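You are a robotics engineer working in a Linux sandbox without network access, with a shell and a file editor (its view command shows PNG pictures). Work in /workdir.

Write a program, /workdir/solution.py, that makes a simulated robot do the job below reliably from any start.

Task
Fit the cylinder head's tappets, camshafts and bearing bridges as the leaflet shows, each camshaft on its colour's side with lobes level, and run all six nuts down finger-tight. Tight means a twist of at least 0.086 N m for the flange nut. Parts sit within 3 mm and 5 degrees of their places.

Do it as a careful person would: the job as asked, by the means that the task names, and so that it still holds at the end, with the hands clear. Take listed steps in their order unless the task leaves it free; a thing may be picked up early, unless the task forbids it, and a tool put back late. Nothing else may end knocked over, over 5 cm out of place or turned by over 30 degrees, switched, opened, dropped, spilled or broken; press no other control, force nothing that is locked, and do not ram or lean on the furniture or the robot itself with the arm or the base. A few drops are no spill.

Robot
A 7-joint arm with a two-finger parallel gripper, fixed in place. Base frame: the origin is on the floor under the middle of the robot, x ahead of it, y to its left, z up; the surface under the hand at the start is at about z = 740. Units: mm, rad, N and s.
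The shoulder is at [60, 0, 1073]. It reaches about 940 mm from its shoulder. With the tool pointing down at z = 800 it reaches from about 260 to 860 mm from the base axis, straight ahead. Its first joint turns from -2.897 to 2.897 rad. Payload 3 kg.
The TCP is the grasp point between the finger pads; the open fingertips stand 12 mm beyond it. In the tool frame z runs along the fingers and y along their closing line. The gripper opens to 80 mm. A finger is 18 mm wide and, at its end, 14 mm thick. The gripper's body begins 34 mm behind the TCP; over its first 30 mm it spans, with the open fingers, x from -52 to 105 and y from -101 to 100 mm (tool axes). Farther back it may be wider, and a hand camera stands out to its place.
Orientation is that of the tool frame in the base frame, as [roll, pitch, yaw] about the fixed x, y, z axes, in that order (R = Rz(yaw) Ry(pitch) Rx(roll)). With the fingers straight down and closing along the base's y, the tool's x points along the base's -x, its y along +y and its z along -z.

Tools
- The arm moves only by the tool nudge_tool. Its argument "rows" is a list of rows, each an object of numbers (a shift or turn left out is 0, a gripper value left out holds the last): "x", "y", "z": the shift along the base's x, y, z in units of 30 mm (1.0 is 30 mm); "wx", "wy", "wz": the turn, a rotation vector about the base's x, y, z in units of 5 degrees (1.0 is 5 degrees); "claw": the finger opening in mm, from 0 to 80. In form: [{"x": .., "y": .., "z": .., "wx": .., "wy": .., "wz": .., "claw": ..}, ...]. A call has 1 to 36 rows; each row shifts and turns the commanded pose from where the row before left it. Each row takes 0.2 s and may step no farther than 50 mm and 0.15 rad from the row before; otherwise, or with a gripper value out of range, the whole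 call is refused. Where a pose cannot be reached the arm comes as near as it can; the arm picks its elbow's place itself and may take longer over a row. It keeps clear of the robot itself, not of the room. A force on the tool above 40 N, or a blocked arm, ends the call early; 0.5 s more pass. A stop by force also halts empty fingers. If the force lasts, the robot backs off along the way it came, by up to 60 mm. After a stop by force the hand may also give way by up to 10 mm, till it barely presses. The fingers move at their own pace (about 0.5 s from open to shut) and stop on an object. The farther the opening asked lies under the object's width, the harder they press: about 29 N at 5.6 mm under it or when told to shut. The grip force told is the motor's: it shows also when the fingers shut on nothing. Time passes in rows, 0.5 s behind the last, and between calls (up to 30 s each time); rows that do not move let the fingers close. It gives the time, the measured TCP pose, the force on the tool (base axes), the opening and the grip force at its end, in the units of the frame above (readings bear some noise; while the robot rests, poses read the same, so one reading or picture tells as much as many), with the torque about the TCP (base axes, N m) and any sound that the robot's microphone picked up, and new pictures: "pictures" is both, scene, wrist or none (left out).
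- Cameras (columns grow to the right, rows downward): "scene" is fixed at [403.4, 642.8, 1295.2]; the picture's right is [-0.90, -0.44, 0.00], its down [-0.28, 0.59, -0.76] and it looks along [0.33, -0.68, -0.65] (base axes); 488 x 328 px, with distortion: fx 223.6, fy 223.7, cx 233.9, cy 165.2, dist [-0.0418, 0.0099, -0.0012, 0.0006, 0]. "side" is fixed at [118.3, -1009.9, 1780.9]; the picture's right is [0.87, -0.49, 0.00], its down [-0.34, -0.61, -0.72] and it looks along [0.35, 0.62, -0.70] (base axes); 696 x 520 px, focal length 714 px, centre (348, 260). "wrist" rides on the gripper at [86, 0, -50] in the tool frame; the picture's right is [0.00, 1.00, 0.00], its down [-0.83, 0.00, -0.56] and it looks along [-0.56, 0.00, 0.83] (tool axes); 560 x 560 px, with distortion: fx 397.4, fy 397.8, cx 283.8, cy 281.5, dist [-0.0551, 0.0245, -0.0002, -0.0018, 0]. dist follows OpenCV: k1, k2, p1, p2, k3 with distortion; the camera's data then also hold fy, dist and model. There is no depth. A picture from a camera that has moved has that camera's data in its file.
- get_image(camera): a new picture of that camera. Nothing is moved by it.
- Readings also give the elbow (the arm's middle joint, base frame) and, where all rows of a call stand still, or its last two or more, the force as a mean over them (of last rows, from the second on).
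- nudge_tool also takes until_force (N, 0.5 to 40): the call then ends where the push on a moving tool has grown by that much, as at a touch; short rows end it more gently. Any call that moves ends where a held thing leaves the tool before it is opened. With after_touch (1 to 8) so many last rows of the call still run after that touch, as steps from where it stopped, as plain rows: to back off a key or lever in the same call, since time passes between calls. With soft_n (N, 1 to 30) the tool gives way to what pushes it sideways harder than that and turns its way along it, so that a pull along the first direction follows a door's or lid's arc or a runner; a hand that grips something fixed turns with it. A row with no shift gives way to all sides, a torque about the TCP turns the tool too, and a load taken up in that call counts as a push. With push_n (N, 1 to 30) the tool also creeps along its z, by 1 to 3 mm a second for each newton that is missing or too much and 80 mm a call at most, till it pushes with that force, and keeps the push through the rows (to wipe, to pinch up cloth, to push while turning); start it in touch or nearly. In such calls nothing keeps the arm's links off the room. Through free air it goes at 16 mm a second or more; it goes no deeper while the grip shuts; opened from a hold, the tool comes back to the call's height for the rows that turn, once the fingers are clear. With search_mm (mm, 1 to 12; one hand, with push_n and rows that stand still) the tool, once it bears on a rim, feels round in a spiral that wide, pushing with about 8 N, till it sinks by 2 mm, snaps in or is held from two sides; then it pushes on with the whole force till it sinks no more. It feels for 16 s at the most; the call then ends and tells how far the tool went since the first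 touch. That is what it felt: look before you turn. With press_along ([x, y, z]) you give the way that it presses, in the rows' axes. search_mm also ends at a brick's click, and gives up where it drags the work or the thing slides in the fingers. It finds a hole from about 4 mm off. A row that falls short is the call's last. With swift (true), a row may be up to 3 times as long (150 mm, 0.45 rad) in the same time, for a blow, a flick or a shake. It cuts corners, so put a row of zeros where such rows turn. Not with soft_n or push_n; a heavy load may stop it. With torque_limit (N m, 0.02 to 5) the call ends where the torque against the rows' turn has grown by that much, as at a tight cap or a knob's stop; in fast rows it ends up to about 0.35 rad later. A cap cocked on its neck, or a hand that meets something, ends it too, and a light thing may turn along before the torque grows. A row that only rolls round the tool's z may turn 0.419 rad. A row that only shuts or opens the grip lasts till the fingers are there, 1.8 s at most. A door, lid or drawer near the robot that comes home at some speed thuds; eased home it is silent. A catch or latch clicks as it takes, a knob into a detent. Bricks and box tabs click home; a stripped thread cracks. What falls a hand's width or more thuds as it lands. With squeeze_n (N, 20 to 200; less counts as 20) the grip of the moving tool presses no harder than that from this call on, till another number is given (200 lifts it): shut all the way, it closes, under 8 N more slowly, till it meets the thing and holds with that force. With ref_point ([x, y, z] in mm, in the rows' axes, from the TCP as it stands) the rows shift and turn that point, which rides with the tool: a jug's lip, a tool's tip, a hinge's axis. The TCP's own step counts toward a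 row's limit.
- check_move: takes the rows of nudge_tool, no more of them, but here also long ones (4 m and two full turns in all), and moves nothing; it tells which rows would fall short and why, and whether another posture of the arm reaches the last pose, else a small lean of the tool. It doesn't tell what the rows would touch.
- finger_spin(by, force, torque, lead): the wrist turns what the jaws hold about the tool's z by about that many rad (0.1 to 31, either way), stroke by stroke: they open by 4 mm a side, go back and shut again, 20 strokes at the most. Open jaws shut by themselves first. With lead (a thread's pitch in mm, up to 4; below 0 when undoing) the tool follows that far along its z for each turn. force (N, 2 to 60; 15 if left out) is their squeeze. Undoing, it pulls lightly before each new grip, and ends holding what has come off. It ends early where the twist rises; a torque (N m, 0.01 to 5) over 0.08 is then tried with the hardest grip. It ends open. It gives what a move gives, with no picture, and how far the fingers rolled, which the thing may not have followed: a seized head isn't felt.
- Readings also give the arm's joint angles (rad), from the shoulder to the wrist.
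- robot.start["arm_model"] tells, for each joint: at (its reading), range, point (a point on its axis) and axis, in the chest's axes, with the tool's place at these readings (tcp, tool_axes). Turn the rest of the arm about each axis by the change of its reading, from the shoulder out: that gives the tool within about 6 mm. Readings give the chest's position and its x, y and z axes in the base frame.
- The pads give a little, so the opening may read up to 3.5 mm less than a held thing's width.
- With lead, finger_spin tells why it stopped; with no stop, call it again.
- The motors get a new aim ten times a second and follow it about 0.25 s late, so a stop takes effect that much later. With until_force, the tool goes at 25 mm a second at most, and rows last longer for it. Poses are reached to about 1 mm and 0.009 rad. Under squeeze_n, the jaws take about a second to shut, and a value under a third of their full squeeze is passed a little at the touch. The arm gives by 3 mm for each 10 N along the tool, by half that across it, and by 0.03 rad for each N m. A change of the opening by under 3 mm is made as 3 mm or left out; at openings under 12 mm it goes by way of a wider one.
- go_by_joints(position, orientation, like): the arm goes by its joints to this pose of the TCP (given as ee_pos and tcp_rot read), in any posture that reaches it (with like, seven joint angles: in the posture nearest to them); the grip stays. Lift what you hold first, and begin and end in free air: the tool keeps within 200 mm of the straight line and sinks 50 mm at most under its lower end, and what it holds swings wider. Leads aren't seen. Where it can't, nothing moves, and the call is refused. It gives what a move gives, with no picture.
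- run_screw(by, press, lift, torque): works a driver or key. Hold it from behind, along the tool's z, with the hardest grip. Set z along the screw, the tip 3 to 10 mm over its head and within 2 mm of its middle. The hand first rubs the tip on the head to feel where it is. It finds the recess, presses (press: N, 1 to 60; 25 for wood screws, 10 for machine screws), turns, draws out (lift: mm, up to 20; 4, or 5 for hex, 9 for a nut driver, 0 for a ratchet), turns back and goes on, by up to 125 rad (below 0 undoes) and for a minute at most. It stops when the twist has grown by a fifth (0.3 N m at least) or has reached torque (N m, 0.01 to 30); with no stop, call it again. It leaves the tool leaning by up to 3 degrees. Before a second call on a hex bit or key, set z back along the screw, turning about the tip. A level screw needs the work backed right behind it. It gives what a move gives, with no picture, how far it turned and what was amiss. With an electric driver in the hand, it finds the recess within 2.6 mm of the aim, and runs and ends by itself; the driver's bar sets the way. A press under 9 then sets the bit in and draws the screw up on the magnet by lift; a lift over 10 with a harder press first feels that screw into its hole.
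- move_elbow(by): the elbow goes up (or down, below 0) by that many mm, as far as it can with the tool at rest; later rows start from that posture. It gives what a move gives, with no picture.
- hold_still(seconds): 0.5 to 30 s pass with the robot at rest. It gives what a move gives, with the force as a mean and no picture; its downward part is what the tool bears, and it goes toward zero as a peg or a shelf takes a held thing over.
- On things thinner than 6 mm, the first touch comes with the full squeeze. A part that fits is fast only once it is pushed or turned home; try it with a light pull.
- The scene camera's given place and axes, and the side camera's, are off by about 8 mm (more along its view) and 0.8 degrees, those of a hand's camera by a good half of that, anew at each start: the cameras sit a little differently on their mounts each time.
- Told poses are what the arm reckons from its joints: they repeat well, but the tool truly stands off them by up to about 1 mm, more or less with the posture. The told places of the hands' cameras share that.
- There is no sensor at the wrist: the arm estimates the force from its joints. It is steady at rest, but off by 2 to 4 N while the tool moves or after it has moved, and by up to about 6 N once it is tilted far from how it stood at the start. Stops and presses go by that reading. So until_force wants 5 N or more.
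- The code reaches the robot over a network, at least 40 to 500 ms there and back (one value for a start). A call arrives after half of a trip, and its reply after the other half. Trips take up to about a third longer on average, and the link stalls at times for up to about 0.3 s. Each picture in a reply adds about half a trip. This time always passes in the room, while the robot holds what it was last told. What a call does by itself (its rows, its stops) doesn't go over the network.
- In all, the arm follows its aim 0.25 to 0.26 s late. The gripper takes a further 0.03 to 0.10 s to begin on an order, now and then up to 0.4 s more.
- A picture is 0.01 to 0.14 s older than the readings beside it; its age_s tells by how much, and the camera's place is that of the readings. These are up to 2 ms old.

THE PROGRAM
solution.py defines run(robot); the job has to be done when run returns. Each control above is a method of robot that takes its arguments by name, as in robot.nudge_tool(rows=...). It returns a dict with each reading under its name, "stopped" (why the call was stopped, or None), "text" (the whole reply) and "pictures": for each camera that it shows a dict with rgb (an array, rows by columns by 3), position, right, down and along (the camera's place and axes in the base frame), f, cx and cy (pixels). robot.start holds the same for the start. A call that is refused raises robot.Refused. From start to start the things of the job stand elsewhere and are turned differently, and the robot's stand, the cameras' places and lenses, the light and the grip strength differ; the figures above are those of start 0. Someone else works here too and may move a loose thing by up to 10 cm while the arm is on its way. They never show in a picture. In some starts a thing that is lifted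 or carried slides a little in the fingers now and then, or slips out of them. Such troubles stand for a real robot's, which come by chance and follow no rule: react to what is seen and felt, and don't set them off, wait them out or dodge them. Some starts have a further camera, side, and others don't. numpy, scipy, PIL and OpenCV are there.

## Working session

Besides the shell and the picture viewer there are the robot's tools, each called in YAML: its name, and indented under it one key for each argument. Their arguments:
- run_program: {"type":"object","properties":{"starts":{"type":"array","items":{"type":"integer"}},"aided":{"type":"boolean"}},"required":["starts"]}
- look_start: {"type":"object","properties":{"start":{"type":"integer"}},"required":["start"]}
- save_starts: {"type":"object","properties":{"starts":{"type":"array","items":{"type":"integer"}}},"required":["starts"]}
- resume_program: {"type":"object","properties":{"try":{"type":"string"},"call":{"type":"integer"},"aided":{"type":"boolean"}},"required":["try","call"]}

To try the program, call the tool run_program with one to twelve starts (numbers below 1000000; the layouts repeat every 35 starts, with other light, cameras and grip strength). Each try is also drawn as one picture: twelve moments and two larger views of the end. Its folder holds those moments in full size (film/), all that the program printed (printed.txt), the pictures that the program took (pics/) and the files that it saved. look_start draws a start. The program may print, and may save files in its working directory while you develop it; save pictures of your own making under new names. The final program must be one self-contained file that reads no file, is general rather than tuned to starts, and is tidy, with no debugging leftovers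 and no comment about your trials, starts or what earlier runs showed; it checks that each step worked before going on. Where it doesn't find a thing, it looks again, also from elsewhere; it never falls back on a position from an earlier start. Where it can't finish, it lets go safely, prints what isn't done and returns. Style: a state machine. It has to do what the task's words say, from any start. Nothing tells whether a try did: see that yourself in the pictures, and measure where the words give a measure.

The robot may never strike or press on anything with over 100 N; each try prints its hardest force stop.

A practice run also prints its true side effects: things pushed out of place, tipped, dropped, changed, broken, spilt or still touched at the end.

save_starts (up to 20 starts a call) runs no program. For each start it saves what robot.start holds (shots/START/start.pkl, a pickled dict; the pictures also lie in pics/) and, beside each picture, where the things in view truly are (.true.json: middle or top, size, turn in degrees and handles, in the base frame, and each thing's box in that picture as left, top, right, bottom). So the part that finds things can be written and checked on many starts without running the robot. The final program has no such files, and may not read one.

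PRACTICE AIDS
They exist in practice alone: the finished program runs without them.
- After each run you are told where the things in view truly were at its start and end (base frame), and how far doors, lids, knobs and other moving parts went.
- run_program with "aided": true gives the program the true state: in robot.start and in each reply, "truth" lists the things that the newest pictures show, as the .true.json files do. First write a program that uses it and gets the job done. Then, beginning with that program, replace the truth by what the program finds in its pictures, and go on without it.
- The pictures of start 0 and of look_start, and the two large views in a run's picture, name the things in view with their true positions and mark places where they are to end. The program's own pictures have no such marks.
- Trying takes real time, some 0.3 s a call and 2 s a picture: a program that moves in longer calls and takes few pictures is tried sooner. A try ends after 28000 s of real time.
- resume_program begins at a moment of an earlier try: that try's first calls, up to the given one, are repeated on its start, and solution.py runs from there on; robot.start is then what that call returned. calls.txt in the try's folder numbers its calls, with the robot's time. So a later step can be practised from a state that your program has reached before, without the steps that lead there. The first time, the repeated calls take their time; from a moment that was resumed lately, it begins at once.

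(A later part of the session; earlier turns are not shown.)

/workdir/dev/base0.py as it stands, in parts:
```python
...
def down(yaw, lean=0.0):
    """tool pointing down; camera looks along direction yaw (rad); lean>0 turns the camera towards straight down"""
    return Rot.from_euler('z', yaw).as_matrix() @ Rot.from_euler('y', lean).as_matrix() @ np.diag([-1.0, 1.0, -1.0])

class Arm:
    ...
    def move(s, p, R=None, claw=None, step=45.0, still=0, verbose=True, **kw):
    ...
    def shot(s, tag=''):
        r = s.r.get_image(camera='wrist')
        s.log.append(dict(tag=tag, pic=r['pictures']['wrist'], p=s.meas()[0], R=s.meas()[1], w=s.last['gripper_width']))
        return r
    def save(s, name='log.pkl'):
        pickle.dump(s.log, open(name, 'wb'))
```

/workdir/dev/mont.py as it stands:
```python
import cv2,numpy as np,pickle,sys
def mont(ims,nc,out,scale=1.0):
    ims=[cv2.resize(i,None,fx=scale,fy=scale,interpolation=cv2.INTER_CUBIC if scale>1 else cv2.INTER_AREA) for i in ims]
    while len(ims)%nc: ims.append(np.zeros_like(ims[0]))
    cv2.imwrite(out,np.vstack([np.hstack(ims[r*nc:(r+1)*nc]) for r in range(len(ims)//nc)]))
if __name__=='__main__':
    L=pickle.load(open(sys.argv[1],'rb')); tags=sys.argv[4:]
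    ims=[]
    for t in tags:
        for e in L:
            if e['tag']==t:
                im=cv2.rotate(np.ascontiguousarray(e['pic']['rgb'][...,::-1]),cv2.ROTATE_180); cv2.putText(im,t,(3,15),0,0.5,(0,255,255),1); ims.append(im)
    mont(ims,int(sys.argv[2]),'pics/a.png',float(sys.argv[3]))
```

View /workdir/pics/a.png

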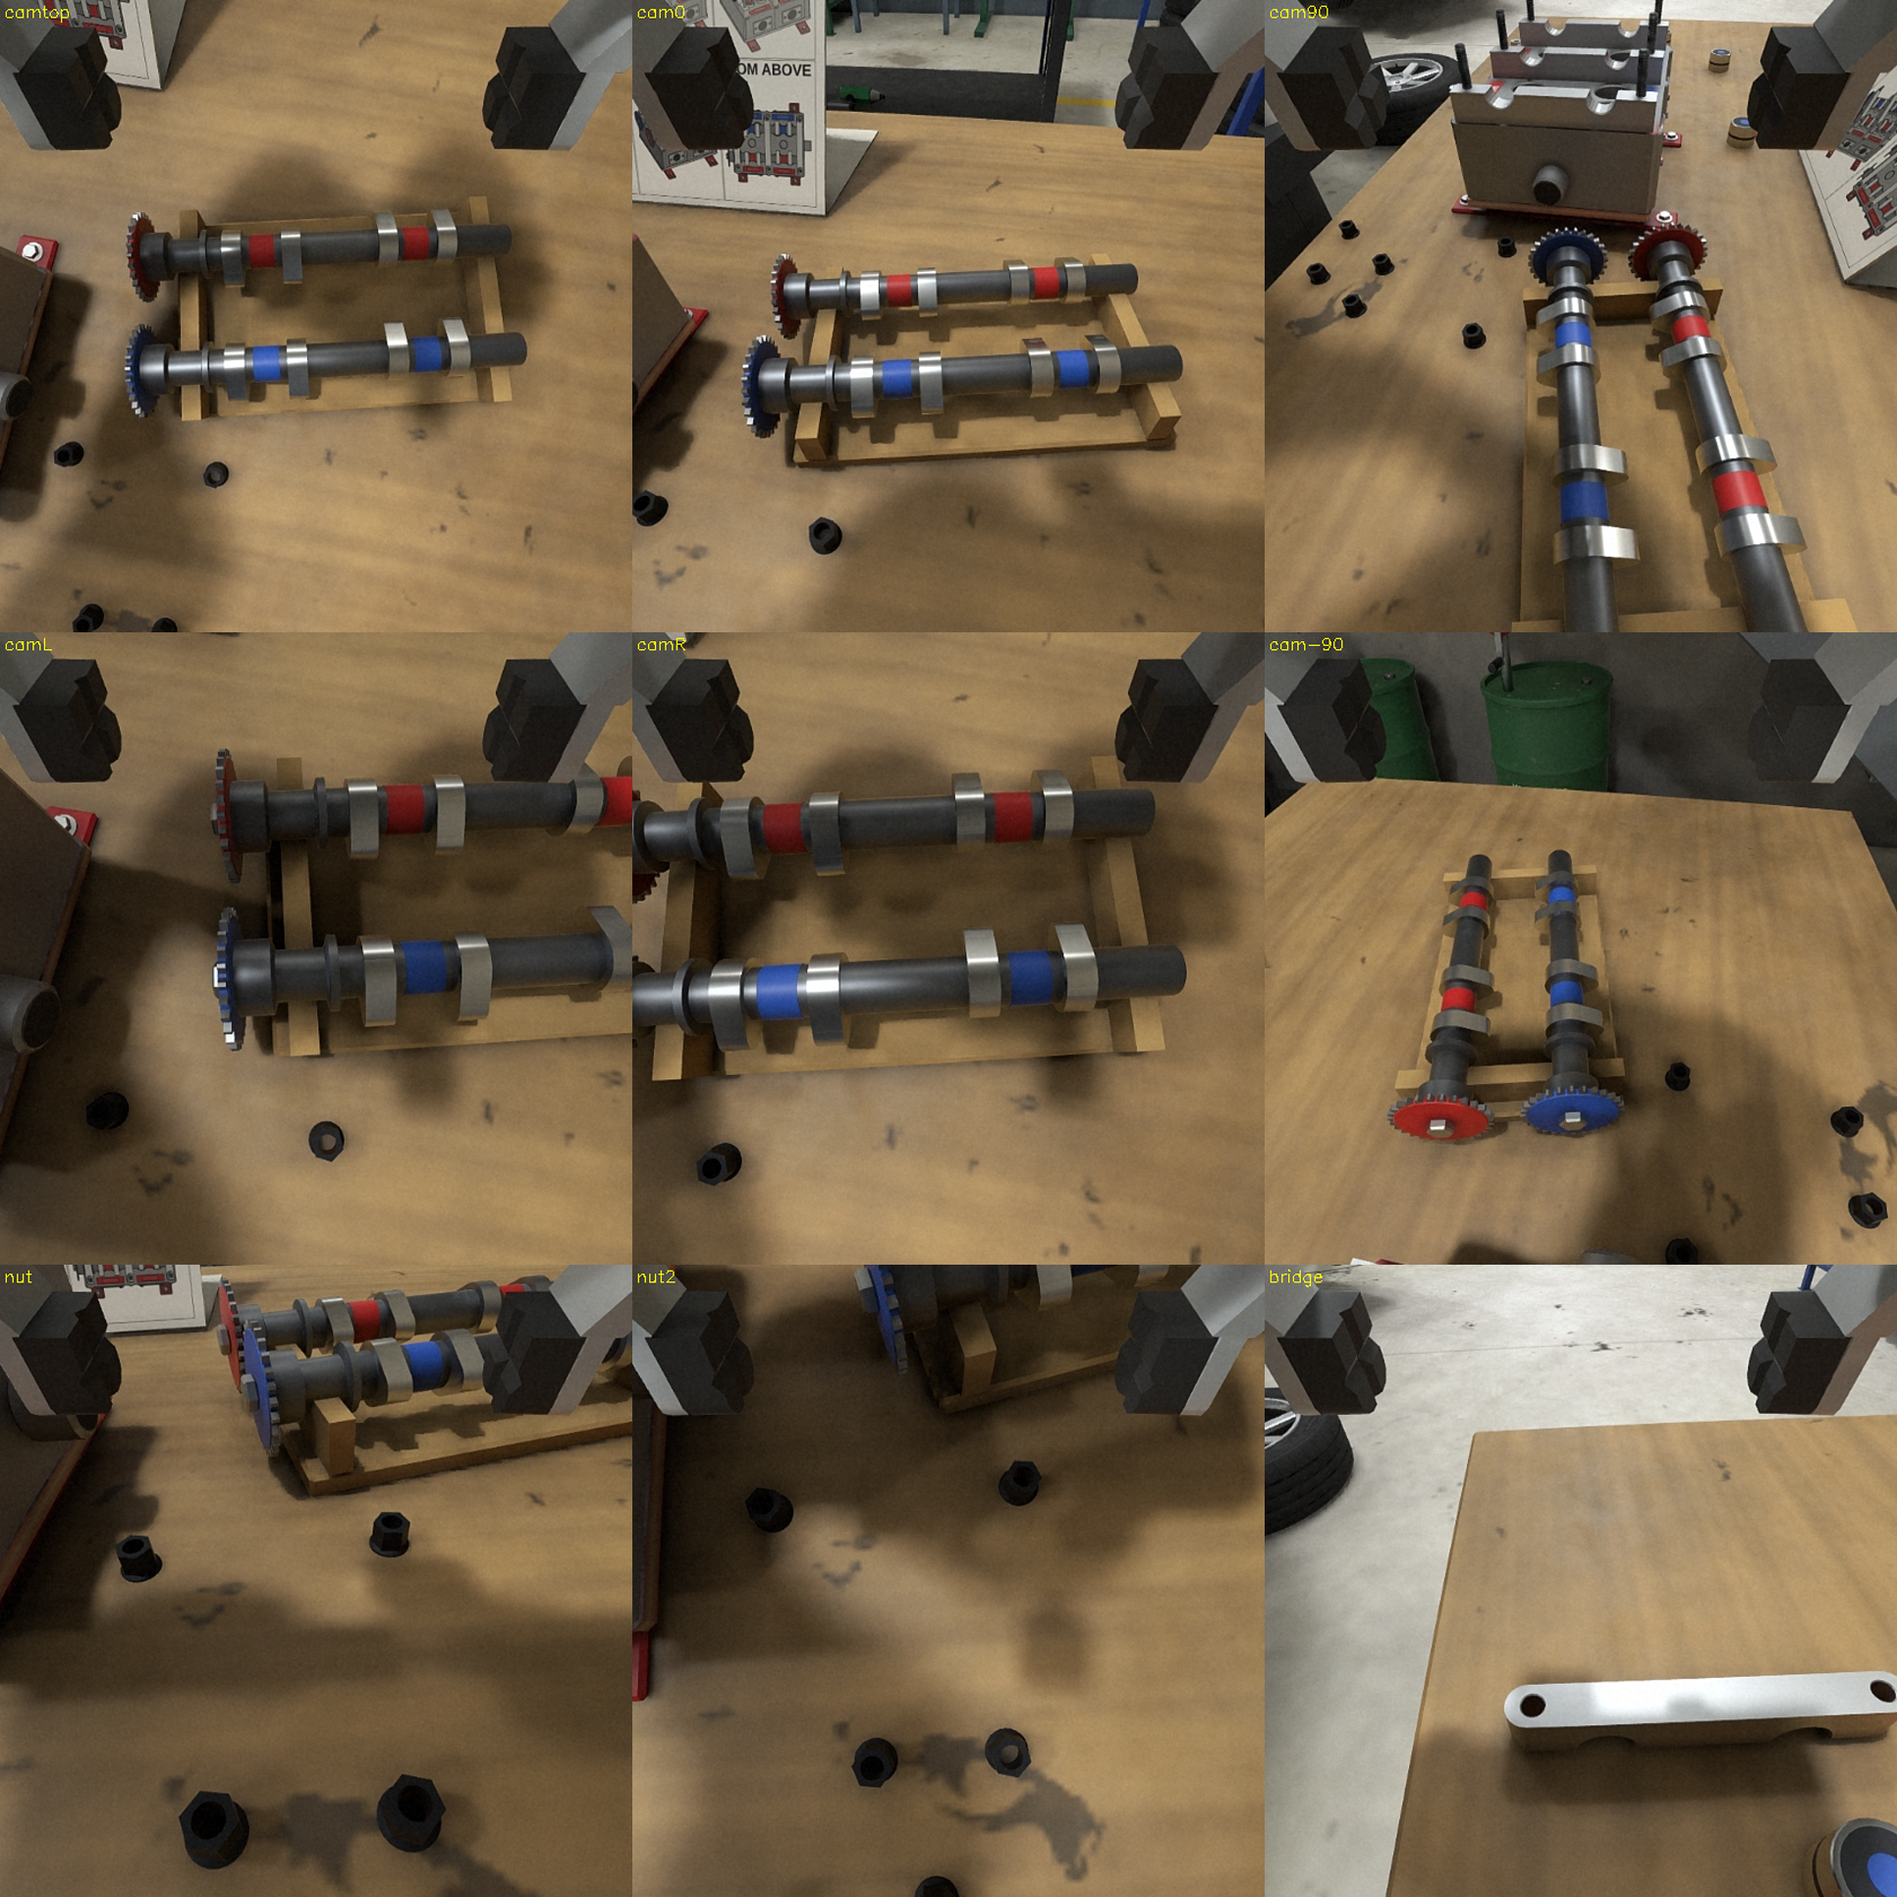

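View /workdir/runs/004_start13/film.png

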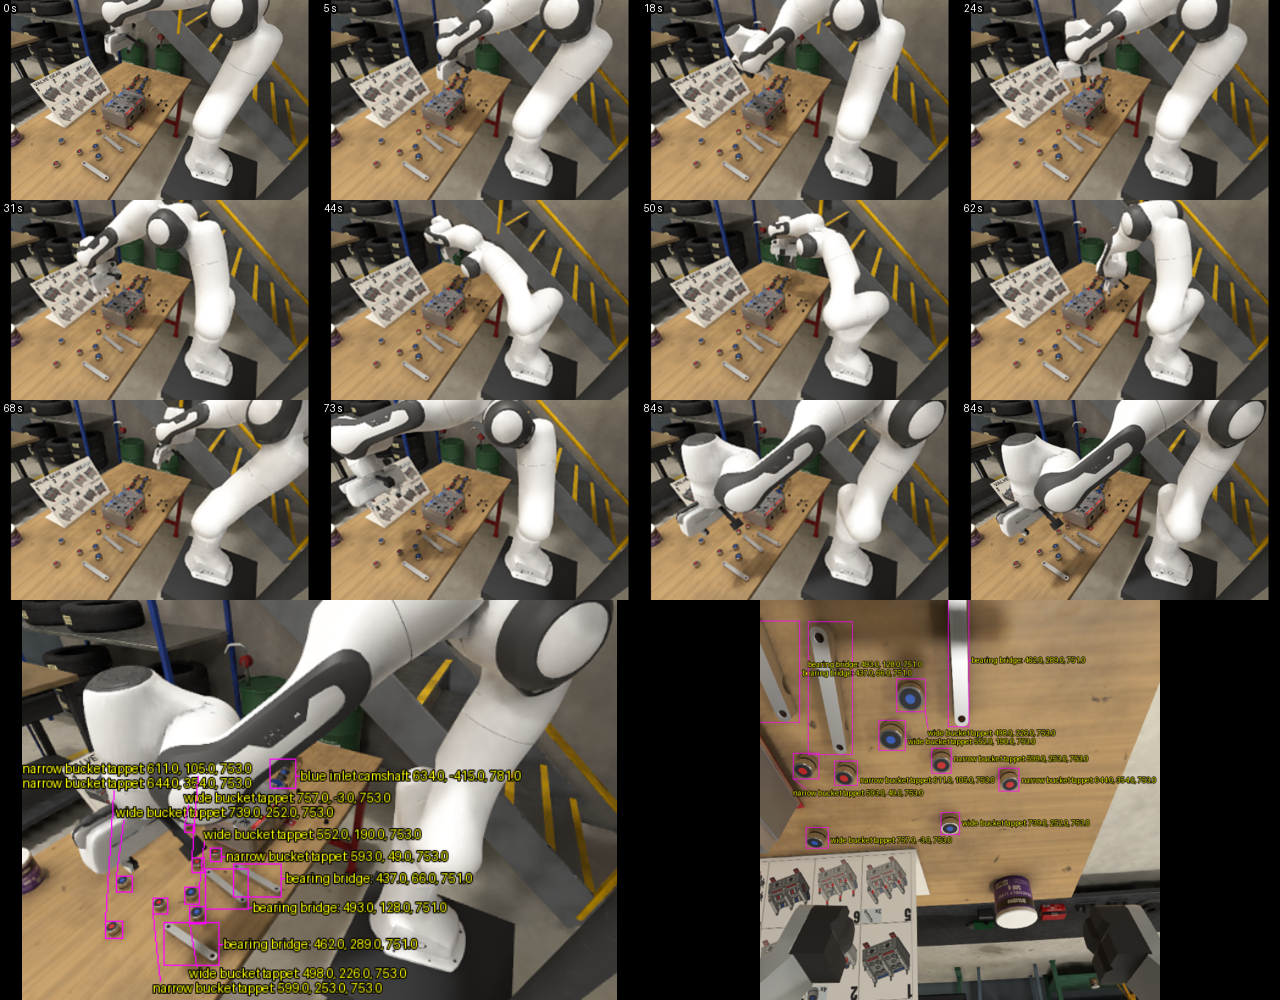

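```bash
cd /workdir; ls runs/004_start13/film; python3 -c "
import pickle,numpy as np
np.set_printoptions(precision=2,suppress=True,linewidth=200)
for i in range(35):
    s=pickle.load(open(f'shots/{i}/start.pkl','rb'))
    p=s['pictures']
    print(i,p['scene']['position'],p['scene']['along'],p['scene']['f'],p['side']['position'],p['wrist']['f'],p['wrist']['cx'],s['chest position'],s['arm_model']['point'][0], np.array(s['joint angles']))
"
```

```text
00_0s.png
01_5s.png
02_18s.png
03_24s.png
04_31s.png
05_44s.png
06_50s.png
07_62s.png
08_68s.png
09_73s.png
10_84s.png
11_84s.png
0 [ 403.4  642.8 1295.2] [ 0.33 -0.68 -0.65] 223.6 [  118.3 -1009.9  1780.9] 397.4 283.8 [0.1, 0.0, 1072.9] [60.0, 0.0, 0.0] [ 0.76 -0.37  0.02  2.36  0.01  1.15  0.78]
1 [ 397.9  646.  1452.5] [-0.2  -0.38 -0.9 ] 216.1 [ 473.2 -254.6 1699.9] 397.4 283.8 [0.0, 0.2, 1072.9] [60.0, 0.0, 0.0] [ 1.22 -0.47  0.27  2.4   0.13  1.2   1.42]
2 [ 224.3  497.6 1452.8] [ 0.41 -0.23 -0.88] 184.1 [-372.2  409.  1416.4] 397.4 283.8 [-0.0, 0.1, 1073.0] [60.0, 0.0, 0.0] [ 0.13 -0.19  0.02  2.11  0.01  1.23  0.15]
3 [ 399.1  646.8 1452.1] [-0.09 -0.3  -0.95] 197.7 [ -65.5  712.3 1701.7] 397.4 283.8 [0.2, 0.2, 1072.9] [60.0, 0.0, 0.0] [ 0.81 -0.42  0.02  2.4   0.01  1.16  0.82]
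4 [ 396.   647.  1452.8] [-0.39 -0.29 -0.88] 203.1 [ 361.2 -424.7 1598.9] 397.4 283.8 [-0.0, 0.1, 1073.0] [60.0, 0.0, 0.0] [ 1.12 -0.23 -0.08  2.26 -0.02  1.1   1.05]
5 [ 400.   646.  1452.4] [ 0.01 -0.39 -0.92] 214.6 [ 482.  -378.1 1572.1] 397.4 283.8 [-0.1, 0.1, 1073.1] [60.0, 0.0, 0.0] [ 1.05 -0.08  0.03  2.06  0.    1.17  1.08]
6 [ 221.   497.9 1451.8] [ 0.09 -0.2  -0.97] 200.9 [1091.1  689.7 1582.1] 397.4 283.8 [-0.1, -0.1, 1073.0] [60.0, 0.0, 0.0] [ 1.37 -0.45  0.01  2.46  0.    1.13  1.38]
7 [ 222.5  496.7 1452.4] [ 0.24 -0.31 -0.92] 199.3 [-343.9  585.7 1521.7] 397.4 283.8 [-0.0, 0.1, 1073.2] [60.0, 0.0, 0.0] [ 0.21 -0.63  0.01  2.62  0.01  1.16  0.22]
8 [ 399.   496.1 1452.4] [-0.1  -0.38 -0.92] 187.4 [-151.   304.9 1665.3] 397.4 283.8 [-0.0, 0.1, 1073.1] [60.0, 0.0, 0.0] [ 0.33 -0.64  0.03  2.56  0.02  1.22  0.34]
9 [ 398.8  646.6 1292.2] [-0.11 -0.32 -0.94] 179.2 [-411.4  502.8 1495.7] 397.4 283.8 [-0.1, 0.0, 1073.0] [60.0, 0.0, 0.0] [ 0.94 -0.18  0.    2.27  0.    1.05  0.94]
10 [ 401.8  496.8 1452.2] [ 0.18 -0.3  -0.94] 207.4 [ 634.7 -276.7 1675.5] 397.4 283.8 [-0.0, 0.1, 1072.9] [60.0, 0.0, 0.0] [ 0.44 -0.68  0.04  2.53  0.03  1.29  0.47]
11 [ 225.3  495.3 1454.2] [ 0.51 -0.44 -0.74] 242.0 [  99.4  467.4 1666.6] 397.4 283.8 [0.2, -0.0, 1073.0] [60.0, 0.0, 0.0] [-0.24 -0.73 -0.12  2.62 -0.08  1.24 -0.31]
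12 [  56.2  496.4 1294.5] [ 0.59 -0.35 -0.72] 211.2 [ 489.1 -462.9 1665.1] 397.4 283.8 [-0.0, 0.1, 1072.8] [60.0, 0.0, 0.0] [ 0.82 -0.35  0.    2.34  0.    1.15  0.82]
13 [  53.9  492.8 1455.4] [ 0.37 -0.69 -0.62] 266.0 [ 313.7 -744.  1616.9] 397.4 283.8 [-0.0, -0.1, 1073.0] [60.0, 0.0, 0.0] [-0.1  -0.19 -0.11  2.08 -0.02  1.25 -0.2 ]
14 [  51.   496.  1452.4] [ 0.1  -0.39 -0.92] 212.0 [-401.9  506.  1439.7] 397.4 283.8 [-0.0, 0.1, 1073.0] [60.0, 0.0, 0.0] [ 0.25 -0.34  0.    2.49  0.    0.99  0.25]
15 [  55.7  648.3 1293.3] [ 0.54 -0.17 -0.82] 179.2 [-385.5  725.8 1446. ] 397.4 283.8 [0.1, -0.1, 1072.9] [60.0, 0.0, 0.0] [ 0.21 -0.67  0.04  2.48  0.03  1.32  0.23]
16 [ 403.3  646.4 1452.8] [ 0.32 -0.34 -0.89] 179.2 [-216.8  343.8 1667.3] 397.4 283.8 [0.0, 0.0, 1073.0] [60.0, 0.0, 0.0] [ 0.59 -0.42  0.03  2.28  0.01  1.28  0.61]
17 [ 221.6 -491.6 1296.1] [ 0.15  0.81 -0.57] 228.4 [ 791.6 -584.8 1474.6] 397.4 283.8 [0.0, 0.1, 1073.1] [60.0, 0.0, 0.0] [-0.06 -0.27 -0.03  2.4  -0.01  1.   -0.08]
18 [  51.3  646.2 1452.3] [ 0.13 -0.36 -0.93] 223.0 [ 638.9 -544.4 1920.1] 397.4 283.8 [-0.2, -0.0, 1073.0] [60.0, 0.0, 0.0] [ 0.99 -0.47  0.59  2.37  0.28  1.18  1.43]
19 [  51.1  643.7 1453.7] [ 0.11 -0.6  -0.79] 216.1 [-105.7  921.9 1405.1] 397.4 283.8 [-0.1, -0.0, 1073.1] [60.0, 0.0, 0.0] [ 0.4  -0.23  0.01  2.24  0.    1.14  0.41]
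20 [  58.2  646.8 1296.4] [ 0.79 -0.31 -0.54] 251.9 [ 318.8  883.6 1483.1] 397.4 283.8 [-0.0, 0.1, 1073.2] [60.0, 0.0, 0.0] [-0.1  -0.25 -0.02  2.18 -0.    1.2  -0.11]
21 [ 398.3  646.2 1452.4] [-0.16 -0.36 -0.92] 254.3 [ 748.  -399.9 1458.7] 397.4 283.8 [0.0, -0.1, 1073.1] [60.0, 0.0, 0.0] [ 1.16 -0.12  0.02  2.    0.    1.25  1.18]
22 [ 396.8  496.4 1452.7] [-0.31 -0.34 -0.89] 187.9 [-276.9  414.2 1552.5] 397.4 283.8 [-0.3, 0.0, 1072.9] [60.0, 0.0, 0.0] [ 0.28 -0.75 -0.07  2.63 -0.05  1.26  0.25]
23 [ 398.   498.6 1451.9] [-0.2  -0.13 -0.97] 217.9 [1125.2  -77.  1895. ] 397.4 283.8 [-0.2, 0.1, 1072.7] [60.0, 0.0, 0.0] [ 1.34 -0.17  0.06  2.18  0.01  1.13  1.4 ]
24 [ 404.   641.1 1298.3] [ 0.38 -0.85 -0.36] 228.9 [-421.4 -115.8 1516. ] 397.4 283.8 [-0.0, -0.1, 1072.9] [60.0, 0.0, 0.0] [-1.43 -0.11 -0.07  2.17 -0.01  1.08 -1.49]
25 [  53.1  493.6 1294.4] [ 0.3  -0.61 -0.73] 266.7 [ -86.2 -697.2 1466.8] 397.4 283.8 [0.1, -0.1, 1073.0] [60.0, 0.0, 0.0] [ 0.78 -0.31 -0.    2.43  0.    1.02  0.78]
26 [ 396.9  645.2 1453.2] [-0.29 -0.45 -0.85] 204.7 [ 627.3 -390.7 1592.8] 397.4 283.8 [-0.0, -0.0, 1073.1] [60.0, 0.0, 0.0] [ 0.46 -0.66  0.01  2.6   0.01  1.2   0.47]
27 [ 222.5 -490.8 1457.5] [ 0.24  0.87 -0.43] 255.5 [ 582.3 -415.2 1546.5] 397.4 283.8 [0.0, 0.1, 1072.9] [60.0, 0.0, 0.0] [ 0.39 -0.5   0.04  2.58  0.02  1.06  0.41]
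28 [ 402.   496.6 1452.3] [ 0.19 -0.32 -0.93] 201.5 [-156.1  330.8 1620.6] 397.4 283.8 [0.1, -0.1, 1072.8] [60.0, 0.0, 0.0] [ 0.13 -0.22  0.01  2.29 -0.    1.07  0.13]
29 [  56.2  648.5 1453.7] [ 0.59 -0.14 -0.8 ] 232.1 [-171.8  588.9 1662.4] 397.4 283.8 [-0.1, -0.0, 1073.0] [60.0, 0.0, 0.0] [ 0.55 -0.23  0.02  2.19  0.    1.18  0.56]
30 [ 218.8  495.8 1452.5] [-0.12 -0.4  -0.91] 184.1 [-154.4  357.7 1592.9] 397.4 283.8 [-0.0, -0.1, 1073.1] [60.0, 0.0, 0.0] [-0.27 -0.65 -0.01  2.63 -0.01  1.17 -0.27]
31 [  56.4  498.  1293.9] [ 0.6  -0.19 -0.77] 211.8 [ 206.6 -233.1 1715.9] 397.4 283.8 [-0.2, 0.1, 1073.0] [60.0, 0.0, 0.0] [ 0.97 -0.07  0.01  2.15  0.    1.06  0.98]
32 [ 218.4  644.9 1453. ] [-0.15 -0.49 -0.86] 197.3 [-303.3  330.6 1592. ] 397.4 283.8 [-0.1, 0.1, 1073.0] [60.0, 0.0, 0.0] [ 0.46 -0.38  0.    2.45  0.    1.06  0.46]
33 [ 401.7 -493.2 1454.2] [ 0.17  0.65 -0.74] 201.9 [ 691.  -436.5 1563.4] 397.4 283.8 [0.0, -0.1, 1073.1] [60.0, 0.0, 0.0] [ 1.03 -0.08  0.    2.11  0.    1.11  1.03]
34 [  56.4  643.6 1296.6] [ 0.61 -0.6  -0.52] 242.8 [  60.5 -659.1 1539.9] 397.4 283.8 [-0.1, -0.2, 1073.1] [60.0, 0.0, 0.0] [ 0.3  -0.77 -0.02  2.57 -0.02  1.34  0.28]
```

```bash
cd /workdir; python3 dev/mont.py runs/004_start13/log.pkl 2 1.7 h90 h-45 hl hr
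```

```text
(no output)
```

View /workdir/pics/a.png

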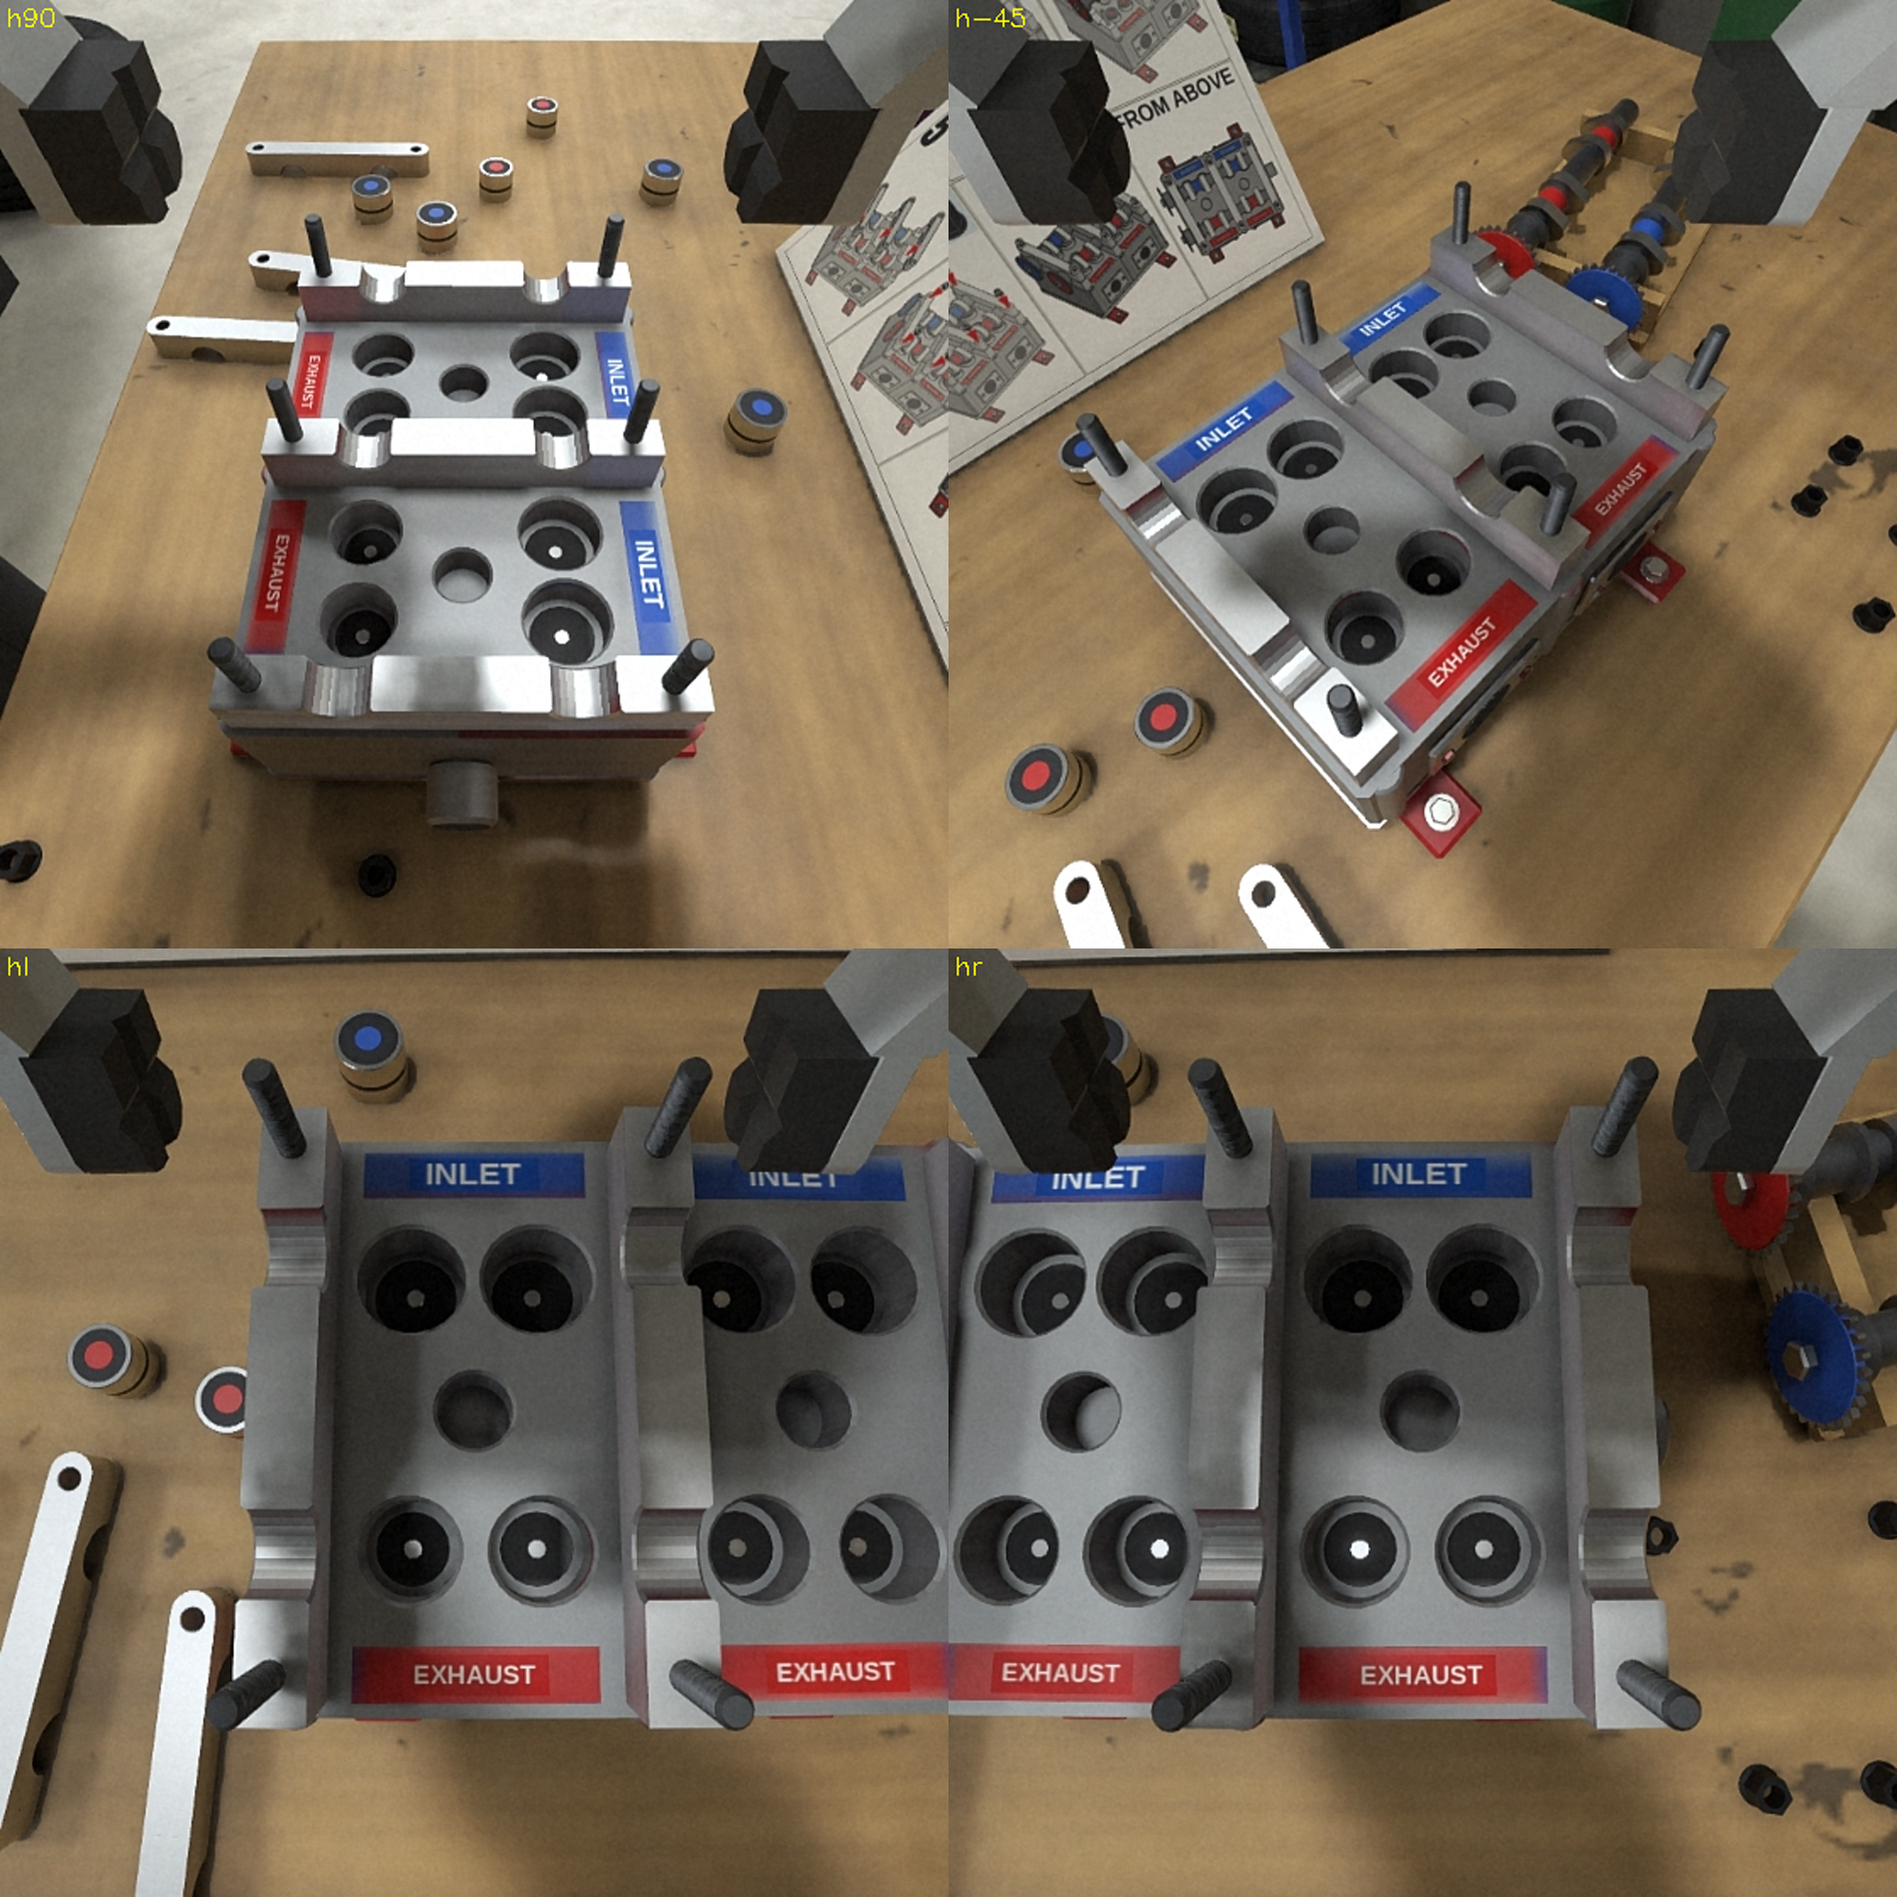

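```bash
cd /workdir; cat > dev/tri.py <<'EOF'
import pickle,numpy as np,cv2
np.set_printoptions(precision=2,suppress=True,linewidth=200)
L={e['tag']:e for e in pickle.load(open('runs/004_start13/log.pkl','rb'))}
def ray(tag,x,y,s=1.7):
    p=L[tag]['pic']; u=559-((x+.5)/s-.5); v=559-((y+.5)/s-.5)
    K=np.array([[p['f'],0,p['cx']],[0,p['fy'],p['cy']],[0,0,1]])
    n=cv2.undistortPoints(np.array([[[u,v]]],float),K,p['dist'])[0,0]
    d=n[0]*p['right']+n[1]*p['down']+p['along']; return p['position'],d/np.linalg.norm(d)
def tri(name,s=1.7,**obs):
    A=np.zeros((3,3));b=np.zeros(3);rs=[]
    for t,(x,y) in obs.items():
        o,d=ray(t.replace('_','-'),x,y,s); M=np.eye(3)-np.outer(d,d); A+=M;b+=M@o; rs.append((o,M))
    X=np.linalg.solve(A,b); print(name,X,np.array([np.linalg.norm(M@(X-o)) for o,M in rs])); return X
if __name__=='__main__':
    tri('studtop mid in',h90=(650,386),h_45=(353,288),hl=(697,126),hr=(259,126))
    tri('studbase mid in',h90=(638,438),h_45=(361,338),hl=(662,198),hr=(290,198))
    tri('studtop mid ex',h90=(278,386),h_45=(616,485),hl=(738,766),hr=(222,766))
    tri('studtop + in',h90=(704,656),h_45=(515,188),hr=(696,126))
    tri('studtop - in',h90=(619,219),h_45=(138,423),hl=(259,126))
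    tri('plug+',h90=(464,576),h_45=(546,397),hr=(473,464),hl=(817,463))
    tri('tip',h90=(363,638),hr=(537,602),hl=(861,601))
    tri('tip',h90=(371,553),hr=(413,602),hl=(739,601))
    tri('tip in',h90=(557,553),hr=(415,351),hl=(724,351))
    tri('bore',h90=(367,535),hr=(408,604),hl=(755,604))
    tri('wall corner',h90=(391,457),hr=(310,562),hl=(716,560))
    tri('wall corner end',h90=(262,457),hr=(307,781),hl=(727,780))
    tri('label',h90=(275,503),hr=(351,757))
    tri('label',h90=(307,503),hr=(352,702))
    tri('label',h90=(290,655),hr=(598,702))
    tri('tappet',h90=(763,409),hl=(369,90),h_45=(133,453))
    for t in ['top','h90','h180','hl','cam0']:
        e=L[t];p=e['pic'];print(e['R'].T@(p['position']-e['p']),e['R'].T@p['along'],e['R'].T@p['right'],p['age_s'])
EOF
python3 dev/tri.py
```

```text
studtop mid in [643.83 -98.46 901.07] [2.63 0.6  0.9  1.36]
studbase mid in [645.07 -98.73 870.36] [2.55 1.16 0.27 1.27]
studtop mid ex [506.01 -98.16 900.06] [3.05 1.13 0.78 1.49]
studtop + in [ 644.82 -199.63  898.87] [2.6  1.21 1.44]
studtop - in [643.86   1.64 901.54] [1.6  0.72 0.97]
plug+ [ 575.35 -148.46  844.95] [3.34 0.89 1.67 1.22]
tip [ 534.62 -168.02  826.28] [3.31 2.2  1.28]
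tip [ 534.87 -129.56  826.34] [3.36 2.05 1.41]
tip in [ 615.3  -129.54  827.61] [3.06 1.75 1.34]
bore [ 534.67 -128.83  840.57] [3.12 1.94 1.18]
wall corner [ 546.22 -107.64  868.47] [3.49 2.15 1.58]
wall corner end [ 493.56 -107.78  867.44] [3.14 2.12 1.34]
label [ 491.7  -112.57  838.74] [2.06 2.06]
label [ 506.62 -113.09  840.1 ] [2.56 2.56]
label [ 508.4  -181.93  843.24] [1.04 1.04]
tappet [758.33  -0.51 769.78] [3.26 2.04 1.9 ]
[ 86.67  -0.29 -50.43] [-0.56  0.    0.83] [ 0.  1. -0.] 0.028
[ 87.25   0.61 -51.34] [-0.56 -0.    0.83] [-0.  1.  0.] 0.042
[ 85.6    0.88 -50.8 ] [-0.56 -0.    0.83] [-0.  1.  0.] 0.056
[ 86.65  -0.81 -50.85] [-0.56  0.    0.83] [-0.  1. -0.] 0.031
[ 86.76  -0.17 -50.92] [-0.56  0.    0.83] [ 0.  1. -0.] 0.04
```

```bash
cd /workdir; cat dev/base0.py > solution.py; cat >> solution.py <<'EOF'

def run(robot):
    np.set_printoptions(precision=2, suppress=True, linewidth=220)
    a = Arm(robot)
    def rep(tag, r, rd=None):
        rd = rd or r
        p = r['pictures']['wrist']; Rc = np.array([p['right'], p['down'], p['along']]).T
        pm = np.array(rd['ee_pos']); Rm = Rot.from_euler('xyz', rd['tcp_rot']).as_matrix()
        Rtc = np.array([[0, 1, 0], [-0.8267, 0, -0.5626], [-0.5626, 0, 0.8267]]).T
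        print(tag, 't', rd['time'], 'meas-cmd', pm - a.p, np.degrees(Rot.from_matrix(Rm @ a.R.T).as_rotvec()), 'cam in meas', Rm.T @ (p['position'] - pm), np.degrees(Rot.from_matrix(Rm.T @ Rc @ Rtc.T).as_rotvec()), 'cam in cmd', a.R.T @ (p['position'] - a.p), 'F', rd['force'], rd['ft_torque'])
    rep('start', robot.start)
    for p, yaw in (([520, -96, 1000], 0), ([600, 50, 980], 0.5), ([450, 200, 900], -0.5)):
        r = a.move(p, down(yaw), verbose=False, pictures='wrist'); rep('move', r)
        print(r['text'])
        for k in range(3):
            r = robot.nudge_tool(rows=[{'x': 0}], pictures='wrist'); rep(' still', r)
        r = robot.hold_still(seconds=3); rep(' hold', robot.get_image(camera='wrist'), r)
        for d in ([0.2, 0, 0], [0.2, 0, 0], [0.2, 0, 0], [0, 0.3, 0], [0, -0.3, 0], [0, 0, -0.3], [0, 0, -5], [0, 0, -5], [2, 0, 0]):
            r = a.move(a.p + d, verbose=False, pictures='wrist'); rep(' step %s' % d, r)
    print(robot.check_move(rows=[{'x': 20}]))
    print(robot.check_move(rows=[{'x': 1}, {'wz': -40}]))
    print(robot.check_move(rows=[{'x': 1}]))
    for c in (40, 20, 13, 0, 30):
        r = robot.nudge_tool(rows=[{'claw': c}], pictures='wrist'); print(r['text']); a.last = r; a.shot('claw%d' % c)
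    a.save()
EOF
```

```text
(no output)
```

run_program:
  starts: [13]

```text
start 13: the program ran to its end; ended at 59 s after 58 calls; force stops 0; side effects: none; picture: runs/005_start13/film.png
truly, at the start (base frame, mm): blue inlet camshaft middle [634.0, -415.0, 781.0], turned -76.0 degrees; wide bucket tappet middle [498.0, 226.0, 753.0], turned -74.0 degrees; wide bucket tappet middle [552.0, 190.0, 753.0], turned -89.0 degrees; wide bucket tappet middle [739.0, 252.0, 753.0], turned -63.0 degrees; wide bucket tappet middle [757.0, -3.0, 753.0], turned -90.0 degrees; red exhaust camshaft middle [705.0, -397.0, 781.0], turned -76.0 degrees; narrow bucket tappet middle [599.0, 253.0, 753.0], turned -66.0 degrees; narrow bucket tappet middle [593.0, 49.0, 753.0], turned -115.0 degrees; narrow bucket tappet middle [644.0, 354.0, 753.0], turned -88.0 degrees; narrow bucket tappet middle [611.0, 105.0, 753.0], turned -83.0 degrees; bearing bridge middle [462.0, 289.0, 751.0], turned -92.0 degrees; bearing bridge middle [437.0, 66.0, 751.0], turned -94.0 degrees; bearing bridge middle [493.0, 128.0, 751.0], turned -101.0 degrees; flange nut middle [537.0, -249.0, 746.0], turned -71.0 degrees; flange nut middle [435.0, -289.0, 746.0], turned -68.0 degrees; flange nut middle [543.0, -354.0, 746.0], turned -66.0 degrees
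truly, at the end (base frame, mm): blue inlet camshaft middle [634.0, -415.0, 781.0], turned -76.0 degrees; wide bucket tappet middle [498.0, 226.0, 753.0], turned -74.0 degrees; wide bucket tappet middle [552.0, 190.0, 753.0], turned -89.0 degrees; wide bucket tappet middle [739.0, 252.0, 753.0], turned -63.0 degrees; wide bucket tappet middle [757.0, -3.0, 753.0], turned -90.0 degrees; red exhaust camshaft middle [705.0, -397.0, 781.0], turned -76.0 degrees; narrow bucket tappet middle [599.0, 253.0, 753.0], turned -66.0 degrees; narrow bucket tappet middle [593.0, 49.0, 753.0], turned -115.0 degrees; narrow bucket tappet middle [644.0, 354.0, 753.0], turned -88.0 degrees; narrow bucket tappet middle [611.0, 105.0, 753.0], turned -83.0 degrees; bearing bridge middle [462.0, 289.0, 751.0], turned -92.0 degrees; bearing bridge middle [437.0, 66.0, 751.0], turned -94.0 degrees; bearing bridge middle [493.0, 128.0, 751.0], turned -101.0 degrees; flange nut middle [537.0, -249.0, 746.0], turned -71.0 degrees; flange nut middle [435.0, -289.0, 746.0], turned -68.0 degrees; flange nut middle [543.0, -354.0, 746.0], turned -66.0 degrees
ld fall short': 'row 2 (row 2: joint 7 at its end (1 is at the shoulder); short by 1.0 mm and 1.484 rad; another posture of the arm reaches the last pose)', 'pictures': {}}
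{'stopped': None, 'text': 'every row is in reach', 'every row is in reach': '', 'pictures': {}}
time: 53.0
ee_pos: [451.5, 200.4, 889.9]
tcp_rot: [3.14, 0.004, 2.644]
force: [1.6, 0.5, 0.8]
mean force: [1.54, 0.49, 0.67]
ft_torque: [-0.12, 0.28, 0.0]
gripper_width: 40.0
gripper_force: 0.1
joint angles: [0.264, 0.016, 0.208, 2.602, -0.01, 0.52, 0.979]
elbow: [137.9, 39.2, 1388.0]
joints allow a turn about the tool's z of: [1.047, -4.538]
chest position: [-0.0, -0.1, 1073.0]
chest axes: [[1.0, 0.0, 0.0], [0.0, 1.0, 0.0], [0.0, 0.0, 1.0]]
time: 54.4
ee_pos: [451.5, 200.4, 889.9]
tcp_rot: [3.14, 0.004, 2.644]
force: [1.5, 0.6, 0.6]
mean force: [1.56, 0.49, 0.67]
ft_torque: [-0.13, 0.27, 0.0]
gripper_width: 20.0
gripper_force: 0.0
joint angles: [0.264, 0.016, 0.208, 2.602, -0.01, 0.52, 0.979]
elbow: [137.9, 39.2, 1388.0]
joints allow a turn about the tool's z of: [1.047, -4.538]
chest position: [-0.0, -0.1, 1073.0]
chest axes: [[1.0, 0.0, 0.0], [0.0, 1.0, 0.0], [0.0, 0.0, 1.0]]
time: 55.7
ee_pos: [451.5, 200.4, 889.9]
tcp_rot: [3.14, 0.004, 2.644]
force: [1.6, 0.6, 0.6]
mean force: [1.57, 0.47, 0.63]
ft_torque: [-0.13, 0.28, 0.01]
gripper_width: 13.0
gripper_force: 0.1
joint angles: [0.264, 0.016, 0.208, 2.602, -0.01, 0.52, 0.979]
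elbow: [137.9, 39.2, 1388.0]
joints allow a turn about the tool's z of: [1.047, -4.538]
chest position: [-0.0, -0.1, 1073.0]
chest axes: [[1.0, 0.0, 0.0], [0.0, 1.0, 0.0], [0.0, 0.0, 1.0]]
time: 57.1
ee_pos: [451.5, 200.4, 889.9]
tcp_rot: [3.14, 0.004, 2.644]
force: [1.5, 0.4, 0.6]
mean force: [1.59, 0.46, 0.6]
ft_torque: [-0.12, 0.27, 0.0]
gripper_width: 0.0
gripper_force: 17.8
joint angles: [0.264, 0.016, 0.208, 2.602, -0.01, 0.52, 0.979]
elbow: [137.9, 39.2, 1388.0]
joints allow a turn about the tool's z of: [1.047, -4.538]
chest position: [-0.0, -0.1, 1073.0]
chest axes: [[1.0, 0.0, 0.0], [0.0, 1.0, 0.0], [0.0, 0.0, 1.0]]
time: 58.4
ee_pos: [451.5, 200.4, 889.9]
tcp_rot: [3.14, 0.004, 2.644]
force: [1.6, 0.3, 0.5]
mean force: [1.63, 0.44, 0.62]
ft_torque: [-0.1, 0.28, -0.01]
gripper_width: 30.0
gripper_force: 0.0
joint angles: [0.264, 0.016, 0.208, 2.602, -0.01, 0.52, 0.979]
elbow: [137.9, 39.2, 1388.0]
joints allow a turn about the tool's z of: [1.047, -4.538]
chest position: [-0.0, -0.1, 1073.0]
chest axes: [[1.0, 0.0, 0.0], [0.0, 1.0, 0.0], [0.0, 0.0, 1.0]]
```

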